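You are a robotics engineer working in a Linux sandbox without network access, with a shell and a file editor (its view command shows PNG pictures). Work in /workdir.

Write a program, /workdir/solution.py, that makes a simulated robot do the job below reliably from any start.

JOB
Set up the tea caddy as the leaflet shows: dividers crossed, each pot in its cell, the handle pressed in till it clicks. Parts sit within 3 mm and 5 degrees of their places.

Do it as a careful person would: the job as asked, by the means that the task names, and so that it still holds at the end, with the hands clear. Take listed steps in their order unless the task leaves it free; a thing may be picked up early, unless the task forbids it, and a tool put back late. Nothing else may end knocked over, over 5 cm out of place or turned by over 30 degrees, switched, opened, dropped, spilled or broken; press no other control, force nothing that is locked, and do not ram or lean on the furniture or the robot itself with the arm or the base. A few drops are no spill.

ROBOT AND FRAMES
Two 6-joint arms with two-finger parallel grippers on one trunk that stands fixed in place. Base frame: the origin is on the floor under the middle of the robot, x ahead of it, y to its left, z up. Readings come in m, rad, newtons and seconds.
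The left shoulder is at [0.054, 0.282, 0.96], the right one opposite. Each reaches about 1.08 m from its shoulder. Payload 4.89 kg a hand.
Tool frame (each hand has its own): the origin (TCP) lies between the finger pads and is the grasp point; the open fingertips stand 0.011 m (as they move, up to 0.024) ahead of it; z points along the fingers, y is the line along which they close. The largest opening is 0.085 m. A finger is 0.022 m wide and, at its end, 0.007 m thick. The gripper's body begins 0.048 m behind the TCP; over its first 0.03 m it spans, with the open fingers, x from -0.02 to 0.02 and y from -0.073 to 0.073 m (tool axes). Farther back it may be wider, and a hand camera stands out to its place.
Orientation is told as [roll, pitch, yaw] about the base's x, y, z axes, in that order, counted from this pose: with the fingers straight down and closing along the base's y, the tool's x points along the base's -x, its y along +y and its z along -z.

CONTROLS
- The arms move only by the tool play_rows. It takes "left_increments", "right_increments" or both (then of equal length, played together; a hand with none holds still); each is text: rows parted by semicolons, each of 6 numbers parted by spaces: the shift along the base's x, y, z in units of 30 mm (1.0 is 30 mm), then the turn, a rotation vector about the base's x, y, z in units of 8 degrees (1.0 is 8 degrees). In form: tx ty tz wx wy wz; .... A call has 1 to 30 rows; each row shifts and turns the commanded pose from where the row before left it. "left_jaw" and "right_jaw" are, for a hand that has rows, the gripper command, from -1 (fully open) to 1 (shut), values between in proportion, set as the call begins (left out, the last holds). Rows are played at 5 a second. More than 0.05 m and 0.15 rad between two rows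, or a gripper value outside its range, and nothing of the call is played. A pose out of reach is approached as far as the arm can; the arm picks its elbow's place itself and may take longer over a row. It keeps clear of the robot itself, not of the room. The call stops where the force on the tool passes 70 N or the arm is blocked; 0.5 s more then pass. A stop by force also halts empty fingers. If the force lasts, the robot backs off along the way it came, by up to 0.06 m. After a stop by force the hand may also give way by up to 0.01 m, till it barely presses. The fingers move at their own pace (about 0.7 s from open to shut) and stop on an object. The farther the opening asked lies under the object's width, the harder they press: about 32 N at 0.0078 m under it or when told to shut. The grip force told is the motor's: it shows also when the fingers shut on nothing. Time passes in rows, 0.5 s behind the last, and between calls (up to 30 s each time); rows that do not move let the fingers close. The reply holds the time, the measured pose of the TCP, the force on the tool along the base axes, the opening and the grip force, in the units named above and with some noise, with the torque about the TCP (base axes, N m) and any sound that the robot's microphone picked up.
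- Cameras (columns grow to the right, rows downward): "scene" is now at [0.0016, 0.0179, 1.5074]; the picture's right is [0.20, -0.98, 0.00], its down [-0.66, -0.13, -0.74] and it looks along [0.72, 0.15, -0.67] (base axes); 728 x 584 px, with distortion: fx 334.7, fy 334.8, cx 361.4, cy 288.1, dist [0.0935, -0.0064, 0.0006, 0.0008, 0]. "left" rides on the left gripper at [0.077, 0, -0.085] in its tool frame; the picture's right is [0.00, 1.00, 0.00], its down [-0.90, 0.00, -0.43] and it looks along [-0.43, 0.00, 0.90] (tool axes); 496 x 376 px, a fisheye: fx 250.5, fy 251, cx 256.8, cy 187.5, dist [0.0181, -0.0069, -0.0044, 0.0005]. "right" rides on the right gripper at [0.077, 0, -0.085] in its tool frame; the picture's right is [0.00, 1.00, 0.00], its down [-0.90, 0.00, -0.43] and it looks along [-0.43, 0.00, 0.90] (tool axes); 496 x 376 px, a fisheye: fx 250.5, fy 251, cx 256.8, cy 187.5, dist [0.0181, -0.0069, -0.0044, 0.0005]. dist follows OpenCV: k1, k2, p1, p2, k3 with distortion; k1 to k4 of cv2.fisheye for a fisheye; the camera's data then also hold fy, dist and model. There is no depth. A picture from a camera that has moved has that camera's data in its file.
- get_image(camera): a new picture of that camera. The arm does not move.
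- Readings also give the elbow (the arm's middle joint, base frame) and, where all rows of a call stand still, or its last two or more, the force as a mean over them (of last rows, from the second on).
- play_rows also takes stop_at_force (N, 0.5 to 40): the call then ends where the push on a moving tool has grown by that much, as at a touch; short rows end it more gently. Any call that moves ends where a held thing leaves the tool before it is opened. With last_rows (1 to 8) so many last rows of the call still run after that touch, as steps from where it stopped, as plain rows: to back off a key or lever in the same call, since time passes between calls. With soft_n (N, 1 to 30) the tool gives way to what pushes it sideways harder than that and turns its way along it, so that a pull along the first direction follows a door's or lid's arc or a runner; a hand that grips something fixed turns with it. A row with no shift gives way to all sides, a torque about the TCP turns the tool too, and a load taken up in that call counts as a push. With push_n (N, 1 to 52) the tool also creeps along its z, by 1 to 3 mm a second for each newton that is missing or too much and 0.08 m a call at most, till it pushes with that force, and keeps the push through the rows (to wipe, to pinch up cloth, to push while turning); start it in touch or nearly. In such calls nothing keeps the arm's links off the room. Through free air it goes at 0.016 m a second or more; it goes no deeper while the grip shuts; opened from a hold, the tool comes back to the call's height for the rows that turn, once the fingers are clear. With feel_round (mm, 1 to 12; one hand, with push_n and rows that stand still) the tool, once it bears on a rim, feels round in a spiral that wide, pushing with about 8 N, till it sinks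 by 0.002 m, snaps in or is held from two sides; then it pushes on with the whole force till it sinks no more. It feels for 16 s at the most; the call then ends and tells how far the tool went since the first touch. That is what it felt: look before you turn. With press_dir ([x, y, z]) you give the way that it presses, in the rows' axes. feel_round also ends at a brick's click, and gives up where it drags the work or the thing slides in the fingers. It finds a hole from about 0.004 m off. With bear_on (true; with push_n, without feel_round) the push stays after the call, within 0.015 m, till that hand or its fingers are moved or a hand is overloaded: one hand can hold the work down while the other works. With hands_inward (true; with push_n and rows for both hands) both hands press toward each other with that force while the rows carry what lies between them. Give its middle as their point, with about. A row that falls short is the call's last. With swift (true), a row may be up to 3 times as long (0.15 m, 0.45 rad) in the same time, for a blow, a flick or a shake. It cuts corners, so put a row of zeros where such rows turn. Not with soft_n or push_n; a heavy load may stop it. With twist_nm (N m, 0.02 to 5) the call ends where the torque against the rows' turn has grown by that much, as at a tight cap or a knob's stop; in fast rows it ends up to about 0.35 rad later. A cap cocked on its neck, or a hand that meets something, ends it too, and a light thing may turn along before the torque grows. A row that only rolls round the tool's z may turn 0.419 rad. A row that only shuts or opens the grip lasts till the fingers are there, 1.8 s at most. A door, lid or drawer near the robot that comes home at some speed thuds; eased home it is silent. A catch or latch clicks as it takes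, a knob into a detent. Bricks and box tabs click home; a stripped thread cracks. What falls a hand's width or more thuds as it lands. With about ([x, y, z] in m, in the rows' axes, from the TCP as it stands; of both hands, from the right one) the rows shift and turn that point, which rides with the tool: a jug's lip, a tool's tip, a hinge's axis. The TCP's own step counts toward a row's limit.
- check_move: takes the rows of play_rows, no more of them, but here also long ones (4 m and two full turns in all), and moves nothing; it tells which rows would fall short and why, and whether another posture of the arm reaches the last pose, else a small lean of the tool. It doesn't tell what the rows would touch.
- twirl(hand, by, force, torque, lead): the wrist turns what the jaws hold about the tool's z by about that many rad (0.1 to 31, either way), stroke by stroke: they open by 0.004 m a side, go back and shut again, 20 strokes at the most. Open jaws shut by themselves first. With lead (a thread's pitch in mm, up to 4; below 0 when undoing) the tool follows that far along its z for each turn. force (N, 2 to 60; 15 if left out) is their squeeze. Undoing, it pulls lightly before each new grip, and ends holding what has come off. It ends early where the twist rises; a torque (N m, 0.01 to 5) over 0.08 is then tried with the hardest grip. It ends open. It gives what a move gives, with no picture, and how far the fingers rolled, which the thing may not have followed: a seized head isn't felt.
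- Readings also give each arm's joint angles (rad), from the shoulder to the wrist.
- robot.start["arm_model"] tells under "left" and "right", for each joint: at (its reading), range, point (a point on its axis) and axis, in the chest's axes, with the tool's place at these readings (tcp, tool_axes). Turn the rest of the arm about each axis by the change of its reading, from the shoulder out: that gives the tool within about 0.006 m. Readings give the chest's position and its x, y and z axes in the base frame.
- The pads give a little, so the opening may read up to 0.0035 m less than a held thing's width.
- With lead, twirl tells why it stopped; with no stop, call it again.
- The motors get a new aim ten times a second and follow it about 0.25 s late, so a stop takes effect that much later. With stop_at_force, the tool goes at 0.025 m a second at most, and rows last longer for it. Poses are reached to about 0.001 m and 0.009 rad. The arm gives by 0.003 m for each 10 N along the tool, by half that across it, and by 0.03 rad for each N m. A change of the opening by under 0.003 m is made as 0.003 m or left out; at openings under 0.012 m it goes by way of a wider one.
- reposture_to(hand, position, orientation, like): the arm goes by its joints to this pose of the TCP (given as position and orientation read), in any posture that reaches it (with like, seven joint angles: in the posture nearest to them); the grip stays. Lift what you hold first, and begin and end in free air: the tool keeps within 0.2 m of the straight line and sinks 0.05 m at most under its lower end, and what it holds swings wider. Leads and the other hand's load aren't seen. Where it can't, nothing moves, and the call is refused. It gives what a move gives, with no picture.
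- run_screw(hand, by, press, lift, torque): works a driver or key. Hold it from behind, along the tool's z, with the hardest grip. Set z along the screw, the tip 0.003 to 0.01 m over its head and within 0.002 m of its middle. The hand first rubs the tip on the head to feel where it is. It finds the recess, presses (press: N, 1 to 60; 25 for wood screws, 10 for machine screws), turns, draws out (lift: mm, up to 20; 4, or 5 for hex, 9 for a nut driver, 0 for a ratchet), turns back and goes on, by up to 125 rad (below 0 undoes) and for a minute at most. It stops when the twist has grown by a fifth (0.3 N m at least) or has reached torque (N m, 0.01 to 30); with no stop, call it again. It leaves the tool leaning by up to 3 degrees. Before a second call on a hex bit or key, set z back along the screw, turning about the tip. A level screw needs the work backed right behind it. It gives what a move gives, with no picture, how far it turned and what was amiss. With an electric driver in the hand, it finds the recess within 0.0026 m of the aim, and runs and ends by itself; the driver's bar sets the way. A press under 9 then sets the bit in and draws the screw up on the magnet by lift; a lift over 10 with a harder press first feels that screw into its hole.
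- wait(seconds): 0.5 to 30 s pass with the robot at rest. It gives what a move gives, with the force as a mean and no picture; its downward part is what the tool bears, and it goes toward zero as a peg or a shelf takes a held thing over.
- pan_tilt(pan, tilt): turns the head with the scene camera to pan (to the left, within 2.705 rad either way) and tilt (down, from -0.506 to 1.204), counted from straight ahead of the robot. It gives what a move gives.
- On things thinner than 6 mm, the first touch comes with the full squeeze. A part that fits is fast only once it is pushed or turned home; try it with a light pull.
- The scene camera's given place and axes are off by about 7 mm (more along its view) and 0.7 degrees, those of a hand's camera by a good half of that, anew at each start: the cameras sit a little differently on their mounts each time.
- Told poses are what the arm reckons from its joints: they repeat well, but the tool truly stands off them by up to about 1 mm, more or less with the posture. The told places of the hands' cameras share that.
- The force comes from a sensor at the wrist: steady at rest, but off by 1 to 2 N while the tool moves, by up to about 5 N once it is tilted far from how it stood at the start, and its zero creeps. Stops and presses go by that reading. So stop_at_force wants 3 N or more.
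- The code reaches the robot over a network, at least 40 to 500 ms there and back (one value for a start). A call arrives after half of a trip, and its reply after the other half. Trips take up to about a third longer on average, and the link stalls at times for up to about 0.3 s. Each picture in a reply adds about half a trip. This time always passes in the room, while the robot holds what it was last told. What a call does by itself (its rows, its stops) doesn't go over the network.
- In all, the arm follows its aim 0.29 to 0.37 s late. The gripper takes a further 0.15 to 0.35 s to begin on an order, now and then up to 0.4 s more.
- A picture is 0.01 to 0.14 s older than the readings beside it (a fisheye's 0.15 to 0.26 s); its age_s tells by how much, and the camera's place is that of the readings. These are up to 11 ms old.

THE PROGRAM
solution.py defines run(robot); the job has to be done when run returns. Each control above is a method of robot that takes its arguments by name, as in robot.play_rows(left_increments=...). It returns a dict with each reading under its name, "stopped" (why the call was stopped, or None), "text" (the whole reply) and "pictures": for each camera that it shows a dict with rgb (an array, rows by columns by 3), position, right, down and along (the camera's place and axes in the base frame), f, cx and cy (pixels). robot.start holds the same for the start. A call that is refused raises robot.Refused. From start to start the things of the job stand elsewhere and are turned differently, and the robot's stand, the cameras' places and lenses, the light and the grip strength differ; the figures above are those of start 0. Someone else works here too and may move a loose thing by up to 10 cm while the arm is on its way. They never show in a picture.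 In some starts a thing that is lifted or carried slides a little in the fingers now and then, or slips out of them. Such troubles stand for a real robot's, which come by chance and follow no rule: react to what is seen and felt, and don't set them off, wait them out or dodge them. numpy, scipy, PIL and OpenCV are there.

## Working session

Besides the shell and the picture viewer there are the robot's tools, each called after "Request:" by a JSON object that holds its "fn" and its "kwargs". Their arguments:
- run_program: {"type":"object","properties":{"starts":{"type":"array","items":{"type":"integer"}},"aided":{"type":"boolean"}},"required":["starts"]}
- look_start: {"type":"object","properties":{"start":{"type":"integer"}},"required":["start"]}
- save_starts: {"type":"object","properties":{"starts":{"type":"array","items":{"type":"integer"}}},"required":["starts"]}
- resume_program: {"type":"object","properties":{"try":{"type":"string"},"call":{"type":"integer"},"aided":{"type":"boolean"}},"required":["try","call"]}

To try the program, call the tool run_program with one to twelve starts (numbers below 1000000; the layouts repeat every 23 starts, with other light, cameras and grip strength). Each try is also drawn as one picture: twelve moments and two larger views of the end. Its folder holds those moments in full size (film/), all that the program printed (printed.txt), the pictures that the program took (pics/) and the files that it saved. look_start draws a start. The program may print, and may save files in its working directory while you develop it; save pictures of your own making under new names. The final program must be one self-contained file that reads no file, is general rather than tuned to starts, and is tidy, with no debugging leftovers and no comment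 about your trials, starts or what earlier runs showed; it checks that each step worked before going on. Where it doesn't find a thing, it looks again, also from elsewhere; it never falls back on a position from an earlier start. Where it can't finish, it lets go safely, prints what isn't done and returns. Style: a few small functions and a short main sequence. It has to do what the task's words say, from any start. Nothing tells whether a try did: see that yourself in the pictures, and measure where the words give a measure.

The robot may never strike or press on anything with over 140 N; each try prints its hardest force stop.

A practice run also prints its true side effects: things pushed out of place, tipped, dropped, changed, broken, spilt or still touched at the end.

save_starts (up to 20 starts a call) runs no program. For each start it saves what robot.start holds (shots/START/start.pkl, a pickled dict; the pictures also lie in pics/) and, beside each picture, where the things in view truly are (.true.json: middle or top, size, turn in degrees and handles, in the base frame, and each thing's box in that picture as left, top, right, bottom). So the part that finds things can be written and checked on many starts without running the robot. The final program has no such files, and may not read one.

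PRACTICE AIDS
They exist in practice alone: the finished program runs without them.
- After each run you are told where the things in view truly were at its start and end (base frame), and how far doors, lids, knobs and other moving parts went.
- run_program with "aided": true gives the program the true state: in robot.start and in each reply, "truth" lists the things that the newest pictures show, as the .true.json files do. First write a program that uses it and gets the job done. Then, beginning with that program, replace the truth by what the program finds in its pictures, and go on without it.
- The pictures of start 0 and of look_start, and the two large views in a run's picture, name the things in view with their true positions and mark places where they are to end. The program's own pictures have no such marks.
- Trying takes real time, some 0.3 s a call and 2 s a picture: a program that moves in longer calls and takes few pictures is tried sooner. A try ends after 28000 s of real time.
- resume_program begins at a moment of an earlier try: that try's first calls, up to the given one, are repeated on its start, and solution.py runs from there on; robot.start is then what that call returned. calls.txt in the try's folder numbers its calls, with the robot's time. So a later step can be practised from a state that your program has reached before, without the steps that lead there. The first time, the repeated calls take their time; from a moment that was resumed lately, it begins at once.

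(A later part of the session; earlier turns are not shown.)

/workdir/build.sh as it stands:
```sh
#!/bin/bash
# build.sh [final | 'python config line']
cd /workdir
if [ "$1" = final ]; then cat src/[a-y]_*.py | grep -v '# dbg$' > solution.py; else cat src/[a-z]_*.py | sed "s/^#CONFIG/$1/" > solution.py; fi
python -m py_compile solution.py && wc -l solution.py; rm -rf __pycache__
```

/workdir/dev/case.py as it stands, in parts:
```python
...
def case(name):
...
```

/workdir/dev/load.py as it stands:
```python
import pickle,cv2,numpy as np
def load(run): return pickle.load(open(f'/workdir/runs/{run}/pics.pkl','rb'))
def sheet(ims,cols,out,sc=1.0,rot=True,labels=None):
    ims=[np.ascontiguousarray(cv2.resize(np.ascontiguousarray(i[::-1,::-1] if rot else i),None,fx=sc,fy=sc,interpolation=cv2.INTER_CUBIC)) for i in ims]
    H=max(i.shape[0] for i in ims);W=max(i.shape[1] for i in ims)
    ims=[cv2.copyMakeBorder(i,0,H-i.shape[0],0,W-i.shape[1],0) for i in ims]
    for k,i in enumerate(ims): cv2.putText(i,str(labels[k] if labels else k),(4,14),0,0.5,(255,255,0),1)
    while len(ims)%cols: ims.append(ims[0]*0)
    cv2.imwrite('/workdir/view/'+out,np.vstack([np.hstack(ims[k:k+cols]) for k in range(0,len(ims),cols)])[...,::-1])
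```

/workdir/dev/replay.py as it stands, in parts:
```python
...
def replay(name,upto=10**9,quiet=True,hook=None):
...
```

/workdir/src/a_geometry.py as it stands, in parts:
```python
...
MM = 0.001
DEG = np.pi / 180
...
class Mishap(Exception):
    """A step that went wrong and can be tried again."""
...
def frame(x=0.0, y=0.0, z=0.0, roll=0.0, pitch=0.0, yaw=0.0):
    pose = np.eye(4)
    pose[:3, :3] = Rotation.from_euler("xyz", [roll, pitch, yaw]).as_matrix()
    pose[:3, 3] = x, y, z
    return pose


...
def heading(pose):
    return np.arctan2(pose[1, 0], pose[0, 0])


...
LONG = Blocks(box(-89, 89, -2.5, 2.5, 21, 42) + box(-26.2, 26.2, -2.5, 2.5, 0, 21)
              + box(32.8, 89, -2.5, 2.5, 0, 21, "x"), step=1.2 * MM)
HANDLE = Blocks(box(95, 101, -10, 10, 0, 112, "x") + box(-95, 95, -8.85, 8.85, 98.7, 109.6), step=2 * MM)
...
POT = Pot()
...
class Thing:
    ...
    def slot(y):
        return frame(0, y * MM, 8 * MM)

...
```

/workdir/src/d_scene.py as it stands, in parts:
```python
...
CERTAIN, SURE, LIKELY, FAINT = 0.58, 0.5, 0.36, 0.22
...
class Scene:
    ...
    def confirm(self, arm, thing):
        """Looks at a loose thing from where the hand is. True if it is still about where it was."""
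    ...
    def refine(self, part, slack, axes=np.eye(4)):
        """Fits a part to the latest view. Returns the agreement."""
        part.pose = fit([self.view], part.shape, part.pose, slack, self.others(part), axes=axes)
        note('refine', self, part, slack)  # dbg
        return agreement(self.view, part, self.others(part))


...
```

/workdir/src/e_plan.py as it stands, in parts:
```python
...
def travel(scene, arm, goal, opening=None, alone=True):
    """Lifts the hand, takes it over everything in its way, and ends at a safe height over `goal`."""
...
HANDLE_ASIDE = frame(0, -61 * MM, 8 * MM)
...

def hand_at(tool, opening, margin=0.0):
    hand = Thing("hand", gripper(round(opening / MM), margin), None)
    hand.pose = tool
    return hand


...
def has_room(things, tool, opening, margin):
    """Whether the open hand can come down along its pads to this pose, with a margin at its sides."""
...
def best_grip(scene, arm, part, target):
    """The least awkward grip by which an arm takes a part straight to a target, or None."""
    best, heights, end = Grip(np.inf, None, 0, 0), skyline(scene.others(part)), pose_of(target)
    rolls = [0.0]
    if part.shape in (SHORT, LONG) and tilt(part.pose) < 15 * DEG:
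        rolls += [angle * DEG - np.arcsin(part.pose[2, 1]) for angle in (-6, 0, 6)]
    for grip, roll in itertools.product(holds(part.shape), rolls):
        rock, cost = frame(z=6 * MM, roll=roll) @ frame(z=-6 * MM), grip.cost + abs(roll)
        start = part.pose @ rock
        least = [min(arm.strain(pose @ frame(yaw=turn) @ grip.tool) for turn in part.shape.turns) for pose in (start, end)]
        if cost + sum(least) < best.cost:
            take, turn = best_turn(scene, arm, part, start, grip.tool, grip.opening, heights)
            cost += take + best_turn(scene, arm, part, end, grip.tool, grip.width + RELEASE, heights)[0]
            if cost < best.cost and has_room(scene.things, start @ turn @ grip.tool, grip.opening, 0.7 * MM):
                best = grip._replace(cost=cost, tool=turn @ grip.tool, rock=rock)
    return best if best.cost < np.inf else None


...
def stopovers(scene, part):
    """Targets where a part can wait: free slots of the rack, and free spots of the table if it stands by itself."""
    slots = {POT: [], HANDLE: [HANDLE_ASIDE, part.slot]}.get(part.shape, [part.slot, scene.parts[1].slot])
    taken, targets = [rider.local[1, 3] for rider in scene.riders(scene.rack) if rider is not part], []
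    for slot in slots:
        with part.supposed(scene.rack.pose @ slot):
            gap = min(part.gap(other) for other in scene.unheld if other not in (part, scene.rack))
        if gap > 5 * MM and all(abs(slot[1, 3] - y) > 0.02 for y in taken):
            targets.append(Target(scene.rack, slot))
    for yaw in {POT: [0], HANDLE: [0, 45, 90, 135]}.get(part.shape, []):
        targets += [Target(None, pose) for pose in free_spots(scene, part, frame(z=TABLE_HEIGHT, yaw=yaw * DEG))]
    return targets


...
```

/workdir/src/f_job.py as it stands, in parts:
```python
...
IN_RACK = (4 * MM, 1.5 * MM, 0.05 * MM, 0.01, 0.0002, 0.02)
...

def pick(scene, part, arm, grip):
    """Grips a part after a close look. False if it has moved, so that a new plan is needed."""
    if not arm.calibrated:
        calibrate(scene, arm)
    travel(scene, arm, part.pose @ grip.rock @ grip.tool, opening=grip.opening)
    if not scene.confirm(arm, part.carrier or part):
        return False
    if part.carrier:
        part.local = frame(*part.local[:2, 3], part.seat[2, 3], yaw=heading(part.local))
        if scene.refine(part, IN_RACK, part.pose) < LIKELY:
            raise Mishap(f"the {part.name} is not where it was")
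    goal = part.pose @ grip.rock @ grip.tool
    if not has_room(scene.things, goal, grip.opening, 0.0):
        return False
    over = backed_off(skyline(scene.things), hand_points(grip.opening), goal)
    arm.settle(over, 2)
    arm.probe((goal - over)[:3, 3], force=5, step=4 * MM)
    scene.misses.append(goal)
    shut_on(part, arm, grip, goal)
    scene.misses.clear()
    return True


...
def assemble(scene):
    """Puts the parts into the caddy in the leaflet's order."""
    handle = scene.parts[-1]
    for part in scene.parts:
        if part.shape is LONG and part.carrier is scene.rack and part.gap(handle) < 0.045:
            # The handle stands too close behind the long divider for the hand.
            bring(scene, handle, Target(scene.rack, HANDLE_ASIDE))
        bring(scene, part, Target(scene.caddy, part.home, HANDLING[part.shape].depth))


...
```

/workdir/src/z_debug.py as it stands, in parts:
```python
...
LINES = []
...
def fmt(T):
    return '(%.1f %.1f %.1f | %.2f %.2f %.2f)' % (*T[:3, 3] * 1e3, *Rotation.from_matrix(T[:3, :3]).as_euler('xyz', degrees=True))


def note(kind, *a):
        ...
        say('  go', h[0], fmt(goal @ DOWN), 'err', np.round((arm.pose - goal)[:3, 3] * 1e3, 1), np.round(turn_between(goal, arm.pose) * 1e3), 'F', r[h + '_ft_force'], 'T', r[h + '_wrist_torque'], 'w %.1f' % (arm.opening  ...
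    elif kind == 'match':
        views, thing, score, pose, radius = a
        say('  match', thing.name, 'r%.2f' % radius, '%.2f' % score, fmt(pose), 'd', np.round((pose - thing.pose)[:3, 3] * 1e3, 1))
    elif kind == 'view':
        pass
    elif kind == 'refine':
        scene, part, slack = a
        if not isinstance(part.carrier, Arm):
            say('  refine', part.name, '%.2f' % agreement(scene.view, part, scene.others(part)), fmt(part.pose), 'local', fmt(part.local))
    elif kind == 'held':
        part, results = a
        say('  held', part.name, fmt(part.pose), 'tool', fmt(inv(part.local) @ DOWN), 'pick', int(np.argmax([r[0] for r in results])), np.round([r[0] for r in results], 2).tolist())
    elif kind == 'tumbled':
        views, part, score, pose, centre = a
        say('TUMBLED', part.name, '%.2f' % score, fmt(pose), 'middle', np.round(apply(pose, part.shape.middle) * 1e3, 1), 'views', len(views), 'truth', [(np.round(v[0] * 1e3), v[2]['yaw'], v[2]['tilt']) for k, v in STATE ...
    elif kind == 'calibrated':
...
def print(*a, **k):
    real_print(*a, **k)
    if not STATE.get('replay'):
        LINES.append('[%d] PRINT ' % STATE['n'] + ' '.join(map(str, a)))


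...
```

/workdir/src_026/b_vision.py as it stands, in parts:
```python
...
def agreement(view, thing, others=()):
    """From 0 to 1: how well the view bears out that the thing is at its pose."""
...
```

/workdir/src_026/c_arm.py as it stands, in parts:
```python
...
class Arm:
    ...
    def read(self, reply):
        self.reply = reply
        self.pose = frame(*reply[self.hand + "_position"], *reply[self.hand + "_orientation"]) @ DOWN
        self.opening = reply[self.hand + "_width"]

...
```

View /workdir/view/cases.png

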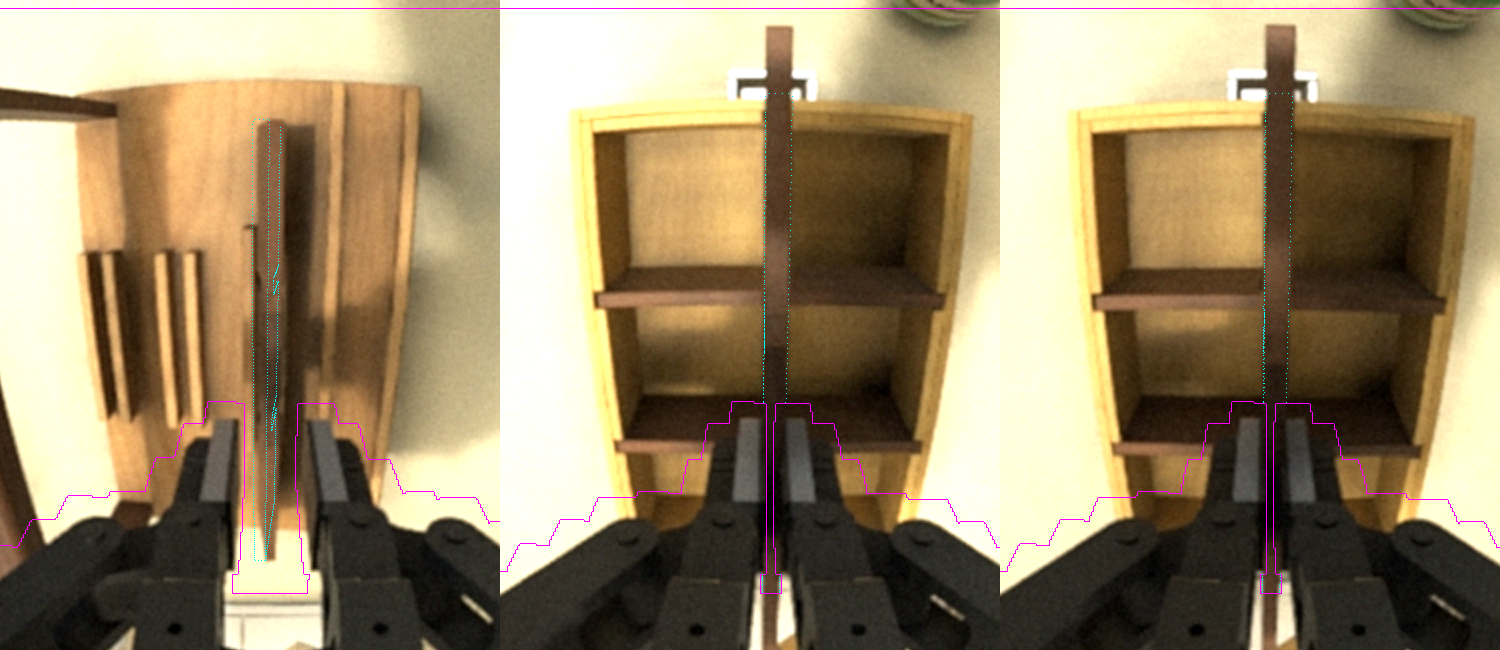

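```bash
cd /workdir/dev; cat > w3.py <<'E'
from case import *
from PIL import Image
n='w_128'
sc,part,views,d=case(n); sc.left.read(d['reply']); part.carrier=(sc.things+list(sc.arms))[d['snap']['things'][4][0]]; part.local=d['snap']['things'][4][2]
v=sc.view=views[0]; p0=part.pose; print(part.local[:3,3]*1e3)
for roll in (-12,-8,-6,-4,0,4,6,8):
    part.pose=p0@frame(z=6*MM,roll=roll*DEG)@frame(z=-6*MM)
    s=sc.refine(part,IN_RACK,part.pose); print('%d: %.2f x %.1f y %.1f roll %.1f yaw %.1f'%(roll,s,*part.local[:2,3]*1e3,np.degrees(np.arcsin(part.local[2,1])),np.degrees(heading(part.local))))
E
python w3.py; cd ..; grep -h "refine .*divider" runs/02[3467]_start*/debug.txt | awk '{print}' | sed -E 's/.*refine //' | grep -v "| 0.00 .*XX" | awk '$0 ~ /local \(-?[0-9.]+ -?[0-9.]+ (7\.9|8\.0|8\.1) /' | sed -E 's/ \([^)]*\) local/ /' | sort -k4,4 | awk '{print}' | sed -E 's/(first|second) short divider/S/; s/long divider/L/' | sort -k2,2n | head -24
```

```text
[ 0. 11.  8.]
-12: 0.69 x 0.2 y 7.2 roll -11.8 yaw 0.1
-8: 0.68 x 0.2 y 7.4 roll -11.4 yaw 0.1
-6: 0.57 x 0.1 y 11.2 roll -6.2 yaw -0.1
-4: 0.65 x 0.0 y 12.6 roll -4.1 yaw -0.0
0: 0.46 x 12.8 y 12.7 roll 2.2 yaw 0.0
4: 0.38 x 6.6 y 12.8 roll 6.8 yaw 0.2
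6: 0.39 x 1.3 y 12.9 roll 7.1 yaw 0.2
8: 0.38 x -1.9 y 12.8 roll 7.9 yaw -0.0
S 0.61  (-0.1 -24.1 8.0 | -0.16 0.00 0.19)
S 0.62  (-0.1 -23.9 8.0 | 0.07 0.00 0.21)
S 0.63  (-0.2 -23.6 8.0 | 0.44 0.00 0.14)
S 0.63  (-0.2 -24.5 8.0 | -0.68 0.00 0.44)
S 0.63  (0.2 -23.4 8.0 | 0.83 -0.00 0.04)
S 0.64  (-0.1 -23.9 8.0 | 0.25 0.00 0.12)
S 0.64  (0.0 -24.1 8.0 | -0.07 0.00 0.22)
L 0.65  (-0.4 10.9 8.0 | -0.17 0.00 -0.14)
S 0.65  (-0.2 -24.3 8.0 | -0.39 0.00 0.14)
L 0.66  (0.2 11.1 8.0 | 0.03 0.00 -0.06)
S 0.66  (-0.2 -24.1 8.0 | -0.14 0.00 0.02)
S 0.66  (-0.3 -24.1 8.0 | -0.05 0.00 0.19)
S 0.67  (-0.0 -23.9 8.0 | -0.05 0.00 0.22)
S 0.67  (-0.0 -24.1 8.0 | -0.09 0.00 0.22)
S 0.67  (-0.2 -24.0 8.0 | 0.07 -0.00 0.13)
S 0.67  (-0.3 -24.2 8.0 | -0.25 0.00 0.21)
S 0.67  (0.1 -23.9 8.0 | 0.21 -0.00 0.15)
S 0.67  (0.3 -59.2 8.0 | -0.05 0.00 0.15)
S 0.67  (0.4 -58.8 8.0 | 0.39 0.00 0.14)
L 0.68  (-0.2 11.0 8.0 | -0.06 -0.00 -0.10)
S 0.68  (-0.1 -24.0 8.0 | 0.03 0.00 0.19)
S 0.68  (-0.2 -23.9 8.0 | 0.15 0.00 0.28)
S 0.68  (0.1 -59.3 8.0 | -0.18 0.00 0.19)
L 0.69  (-1.0 11.0 8.0 | 0.05 -0.00 -0.11)
```

```bash
cd /workdir; python - <<'E'
import re
def sub(f,a,b):
    s=open(f).read(); assert s.count(a)==1,(f,a,s.count(a)); open(f,'w').write(s.replace(a,b))
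sub('src/e_plan.py','''def hand_at(tool''','''def rocked(angle):
    """The tipping of a part in its slot."""
    return frame(z=6 * MM, roll=angle) @ frame(z=-6 * MM)


def hand_at(tool''')
sub('src/e_plan.py','''        rock, cost = frame(z=6 * MM, roll=roll) @ frame(z=-6 * MM), grip.cost + abs(roll)
        start = part.pose @ rock
''','''        start, cost = part.pose @ rocked(roll), grip.cost + abs(roll)
''')
sub('src/e_plan.py','tool=turn @ grip.tool, rock=rock)','tool=turn @ grip.tool, rock=rocked(roll))')
sub('src/e_plan.py','''    slots = {POT: [], HANDLE: [HANDLE_ASIDE, part.slot]}.get(part.shape, [part.slot, scene.parts[1].slot])
''','''    slots = {POT: [], HANDLE: [HANDLE_ASIDE, part.slot]}.get(part.shape, [part.slot, scene.parts[1].slot])
    slots += [part.slot @ rocked(-3 * DEG)] if part.shape is LONG else []
''')
sub('src/f_job.py','''def pick(scene, part, arm, grip):''','''def check_slot(scene, part):
    """Measures how a part stands in the rack, and returns the agreement. A lean must show clearly."""
    standing, results = frame(*part.local[:2, 3], part.seat[2, 3], yaw=heading(part.local)), []
    for lean in (0,) if part.shape is HANDLE else (0, -4, 4, -8, 8):
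        part.local = standing @ rocked(lean * DEG)
        results.append((scene.refine(part, IN_RACK, part.pose) - 0.08 * (lean != 0), part.local))
    score, part.local = max(results, key=cost_of)
    note('say', '  slot', np.round([r[0] for r in results], 2), fmt(part.local))  # dbg
    return score


def pick(scene, part, arm, grip):''')
sub('src/f_job.py','''    travel(scene, arm, part.pose @ grip.rock @ grip.tool, opening=grip.opening)
    if not scene.confirm(arm, part.carrier or part):
        return False
    if part.carrier:
        part.local = frame(*part.local[:2, 3], part.seat[2, 3], yaw=heading(part.local))
        if scene.refine(part, IN_RACK, part.pose) < LIKELY:
            raise Mishap(f"the {part.name} is not where it was")
    goal = part.pose @ grip.rock @ grip.tool
    if not has_room(scene.things, goal, grip.opening, 0.0):
        return False
''','''    planned = part.pose @ grip.rock @ grip.tool
    travel(scene, arm, planned, opening=grip.opening)
    if not scene.confirm(arm, part.carrier or part):
        return False
    if part.carrier and check_slot(scene, part) < LIKELY:
        raise Mishap(f"the {part.name} is not where it was")
    goal = part.pose @ grip.rock @ grip.tool
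    if norm((goal - planned)[2, :3]) > 3 * DEG or not has_room(scene.things, goal, grip.opening, 0.0):
        return False
''')
sub('src/z_debug.py',"if not isinstance(part.carrier, Arm):","if not isinstance(part.carrier, Arm) and slack is not IN_RACK:")
E
cat dev/replay.py; grep -h "refine" runs/0[12]*_start*/debug.txt | grep -v "pot" | wc -l
```

```text
"""from replay import *; scene=replay('006_start3', upto=N)"""
import glob,pickle,sys,json,io,contextlib
for _f in sorted(glob.glob('/workdir/'+__import__('os').environ.get('SRC','src')+'/[a-z]_*.py')): exec(compile(open(_f).read(),_f,'exec'))
from load import sheet
class End(BaseException): pass
def logof(name):
    return pickle.load(open((glob.glob(f'/workdir/runs/{name}/log.pkl')+glob.glob(f'/workdir/runs/{name}*/log.pkl'))[0],'rb'))
def replay(name,upto=10**9,quiet=True,hook=None):
    log=logof(name); STATE.update(n=0,t=0.,replay=True); LOG['calls'].clear(); LOG['notes'].clear()
    STATE.pop('hook',None)
    global GO_ON,SEED,ONLY,DROPS,RESUME
    GO_ON,SEED,ONLY,DROPS=log.get('config',(True,0,(),{}))
    RESUME=__import__('os').environ.get('RESUME')
    if hook: STATE['hook']=hook
    class R:
        start=log['start']; replay=True; i=0
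        class Refused(Exception): pass
        def __getattr__(s,n):
            def call(**kw):
                if R.i>=min(upto,len(log['calls'])): raise End
                nm,k,rep=log['calls'][R.i]; R.i+=1
                if nm!=n: print('DIVERGED at',R.i,nm,n,file=sys.stderr); raise End
                return rep
            return call
    with contextlib.redirect_stdout(io.StringIO() if quiet else sys.stdout):
        try: run(R())
        except End: pass
    return STATE['scene']
def overlay(view,things,sc=2,gain=1.3,mask=False):
    im=cv2.resize(np.clip(view.rgb*gain,0,255).astype(np.uint8),None,fx=sc,fy=sc,interpolation=cv2.INTER_CUBIC)
    if mask:
        m=cv2.resize(view.free.astype(np.uint8),None,fx=sc,fy=sc,interpolation=cv2.INTER_NEAREST)
        cv2.drawContours(im,cv2.findContours(m,cv2.RETR_LIST,cv2.CHAIN_APPROX_NONE)[0],-1,(255,0,255),1)
    for t in things:
        for q in visible_outline(view,t.shape,t.pose,[o for o in things if o is not t])[1]:
            x,y=np.round((q+0.5)*sc-0.5).astype(int); im[max(y,0):y+1+(sc>2),max(x,0):x+1+(sc>2)]=(0,255,255)
    return im
952
```

```bash
cd /workdir/dev; sed -i 's/\[2, :3\]) > 3 \* DEG or not has_room/[2, :3]) > 4 * DEG or not has_room/' ../src/f_job.py; cat > w4.py <<'E'
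from replay import *
for n in sys.argv[1:]:
    LINES.clear(); replay(n,75)
    for l in LINES:
        if 'slot' in l: print(n,l)
E
(python w4.py 027_start48 027_start49 027_start50 027_start53 027_start55 > /tmp/a.txt 2>&1 &  python w4.py 026_start39 026_start40 026_start41 026_start42 027_start56 027_start58 > /tmp/b.txt 2>&1; wait); cat /tmp/a.txt /tmp/b.txt | cut -c1-150
```

```text
027_start48 [11 44.9s cpu29]   slot [0.72 0.36 0.62 0.44 0.41] (0.1 -58.9 8.0 | 0.34 -0.00 -0.12)
027_start48 [26 79.0s cpu32]   slot [0.65 0.56 0.53 0.27 0.53] (-0.2 -24.3 8.0 | -0.39 0.00 0.14)
027_start48 [41 113.3s cpu35]   slot [0.87] (0.2 51.4 8.0 | 0.20 -0.00 -0.04)
027_start48 [54 139.0s cpu37]   slot [0.72 0.31 0.64 0.46 0.49] (0.5 11.0 8.0 | -0.12 0.00 0.04)
027_start49 [11 43.8s cpu68]   slot [0.71 0.3  0.65 0.38 0.33] (0.4 -59.9 8.0 | -1.03 0.00 0.26)
027_start49 [28 79.4s cpu72]   slot [0.71 0.61 0.49 0.3  0.53] (-0.1 -24.1 8.0 | -0.06 0.00 0.13)
027_start49 [44 114.4s cpu76]   slot [0.88] (0.2 51.3 8.0 | 0.14 0.00 0.00)
027_start49 [58 140.3s cpu78]   slot [0.75 0.33 0.66 0.45 0.49] (0.1 10.9 8.0 | -0.06 -0.00 -0.12)
027_start50 [11 45.6s cpu110]   slot [0.83 0.75 0.79 0.47 0.58] (0.1 -59.3 8.0 | -0.17 0.00 0.04)
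027_start50 [27 83.7s cpu113]   slot [0.71 0.62 0.35 0.37 0.28] (-0.1 -23.8 8.0 | 0.43 -0.00 0.05)
027_start50 [43 122.3s cpu116]   slot [0.85] (0.1 50.8 8.0 | -0.09 -0.00 -0.01)
027_start50 [56 149.2s cpu119]   slot [0.76 0.56 0.68 0.62 0.43] (-0.3 10.9 8.0 | 0.21 -0.00 -0.09)
027_start53 [11 45.9s cpu148]   slot [0.72 0.57 0.69 0.43 0.55] (0.3 -59.4 8.0 | -0.15 0.00 0.08)
027_start53 [30 89.0s cpu152]   slot [0.67 0.63 0.38 0.34 0.46] (0.1 -23.9 8.0 | 0.21 -0.00 0.15)
027_start53 [48 130.9s cpu155]   slot [0.78] (0.3 51.0 8.0 | -0.02 0.00 -0.07)
027_start53 [62 158.6s cpu157]   slot [0.75 0.35 0.67 0.53 0.44] (0.3 11.2 8.0 | 0.41 -0.00 0.07)
027_start55 [11 42.6s cpu185]   slot [0.68 0.27 0.66 0.38 0.51] (0.1 -59.3 8.0 | -0.18 0.00 0.19)
027_start55 [27 77.1s cpu188]   slot [0.63 0.54 0.32 0.29 0.39] (-0.2 -23.6 8.0 | 0.44 0.00 0.14)
027_start55 [43 110.7s cpu191]   slot [0.74] (0.2 51.0 8.0 | -0.03 0.00 -0.01)
027_start55 [57 137.5s cpu195]   slot [0.66 0.37 0.59 0.42 0.4 ] (0.2 11.1 8.0 | 0.03 0.00 -0.06)
026_start39 [11 43.5s cpu27]   slot [0.71 0.3  0.69 0.43 0.54] (0.3 -59.3 8.0 | -0.20 0.00 0.04)
026_start39 [27 80.5s cpu30]   slot [0.69 0.58 0.28 0.25 0.35] (-0.4 -24.1 8.0 | -0.03 0.00 0.30)
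026_start39 [43 117.4s cpu33]   slot [0.73] (0.2 51.1 8.0 | -0.01 0.00 -0.04)
026_start39 [57 141.8s cpu35]   slot [0.68 0.58 0.63 0.37 0.41] (-0.2 11.0 8.0 | -0.06 -0.00 -0.10)
026_start40 [11 42.6s cpu65]   slot [0.71 0.56 0.69 0.38 0.46] (0.0 -59.2 8.0 | -0.03 0.00 0.23)
026_start40 [27 75.2s cpu68]   slot [0.78 0.67 0.7  0.37 0.3 ] (-0.1 -24.0 8.0 | 0.22 -0.00 0.16)
026_start40 [43 108.4s cpu71]   slot [0.84] (0.4 51.0 8.0 | -0.04 -0.00 -0.03)
026_start40 [57 133.9s cpu74]   slot [0.74 0.32 0.69 0.53 0.47] (-0.0 11.1 8.0 | 0.12 0.00 -0.03)
026_start41 [11 45.8s cpu105]   slot [0.74 0.41 0.69 0.4  0.45] (0.1 -59.0 8.0 | 0.06 0.00 0.08)
026_start41 [28 82.0s cpu109]   slot [0.68 0.57 0.35 0.28 0.44] (-0.1 -24.0 8.0 | 0.03 0.00 0.19)
026_start41 [47 120.7s cpu112]   slot [0.86] (0.3 50.9 8.0 | -0.08 -0.00 -0.00)
026_start41 [61 146.9s cpu115]   slot [0.74 0.43 0.66 0.5  0.54] (0.4 11.1 8.0 | 0.03 -0.00 -0.01)
026_start42 [11 44.4s cpu143]   slot [0.78 0.31 0.73 0.35 0.38] (0.2 -58.9 8.0 | 0.44 -0.00 0.26)
026_start42 [26 76.5s cpu146]   slot [0.68 0.63 0.58 0.32 0.53] (-0.2 -23.9 8.0 | 0.15 0.00 0.28)
026_start42 [45 116.5s cpu149]   slot [0.86] (0.4 51.2 8.0 | -0.01 0.00 -0.00)
026_start42 [57 139.4s cpu152]   slot [0.74 0.41 0.65 0.52 0.49] (0.8 11.0 8.0 | -0.07 0.00 -0.02)
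027_start56 [11 46.2s cpu182]   slot [0.75 0.64 0.7  0.38 0.35] (0.2 -59.0 8.0 | 0.24 0.00 0.11)
027_start56 [30 92.4s cpu186]   slot [0.66 0.54 0.32 0.3  0.45] (-0.3 -24.1 8.0 | -0.05 0.00 0.19)
027_start56 [46 133.2s cpu189]   slot [0.86] (0.3 51.0 8.0 | -0.06 -0.00 -0.03)
027_start56 [59 160.9s cpu191]   slot [0.72 0.36 0.64 0.56 0.44] (-0.1 11.1 8.0 | -0.01 0.00 -0.07)
027_start58 [11 45.4s cpu222]   slot [0.7  0.34 0.63 0.39 0.47] (0.2 -59.1 8.0 | 0.16 0.00 0.03)
027_start58 [27 78.9s cpu226]   slot [0.71 0.63 0.38 0.35 0.43] (-0.0 -23.7 8.0 | 0.50 -0.00 0.10)
027_start58 [42 111.8s cpu229]   slot [0.8] (0.1 51.0 8.0 | -0.04 -0.00 0.01)
027_start58 [55 135.7s cpu231]   slot [0.73 0.34 0.66 0.61 0.45] (-1.0 10.9 8.0 | 0.05 0.00 -0.21)
```

```bash
cd /workdir; cp -r src src_030; ./build.sh; cd dev; timeout 500 python t3.py 1 5 12 2>&1 | cut -c1-200
```

```text
1904 solution.py
1 l0/0.5 l0r/0.8(1.5) l0/0.0 l0r/0.6(1.5) l0/0.0 l40/1.7 l0/0.0 l0/0.4 l10/0.7 l0/0.0 l0/0.0 3.4s [ 0.62 -0.09] [0.98 0.38]
5 l0/0.5 l0r/0.8(1.5) l0/0.0 l0r/0.5(1.5) l0/0.0 l20/0.7 l0/0.0 l10/0.6 l0/0.2 l10/0.4 l0/0.0 2.8s [ 0.66 -0.17] [0.92 0.31]
12 l0/0.3 l0r/0.5(1.5) l0/0.1 l0r/0.9(1.5) l10/0.3 l30/1.3 l20/0.8 l30/1.0 l0/0.1 l0/0.1 l0/0.3 2.5s [ 0.66 -0.17] [0.97 0.32]
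```

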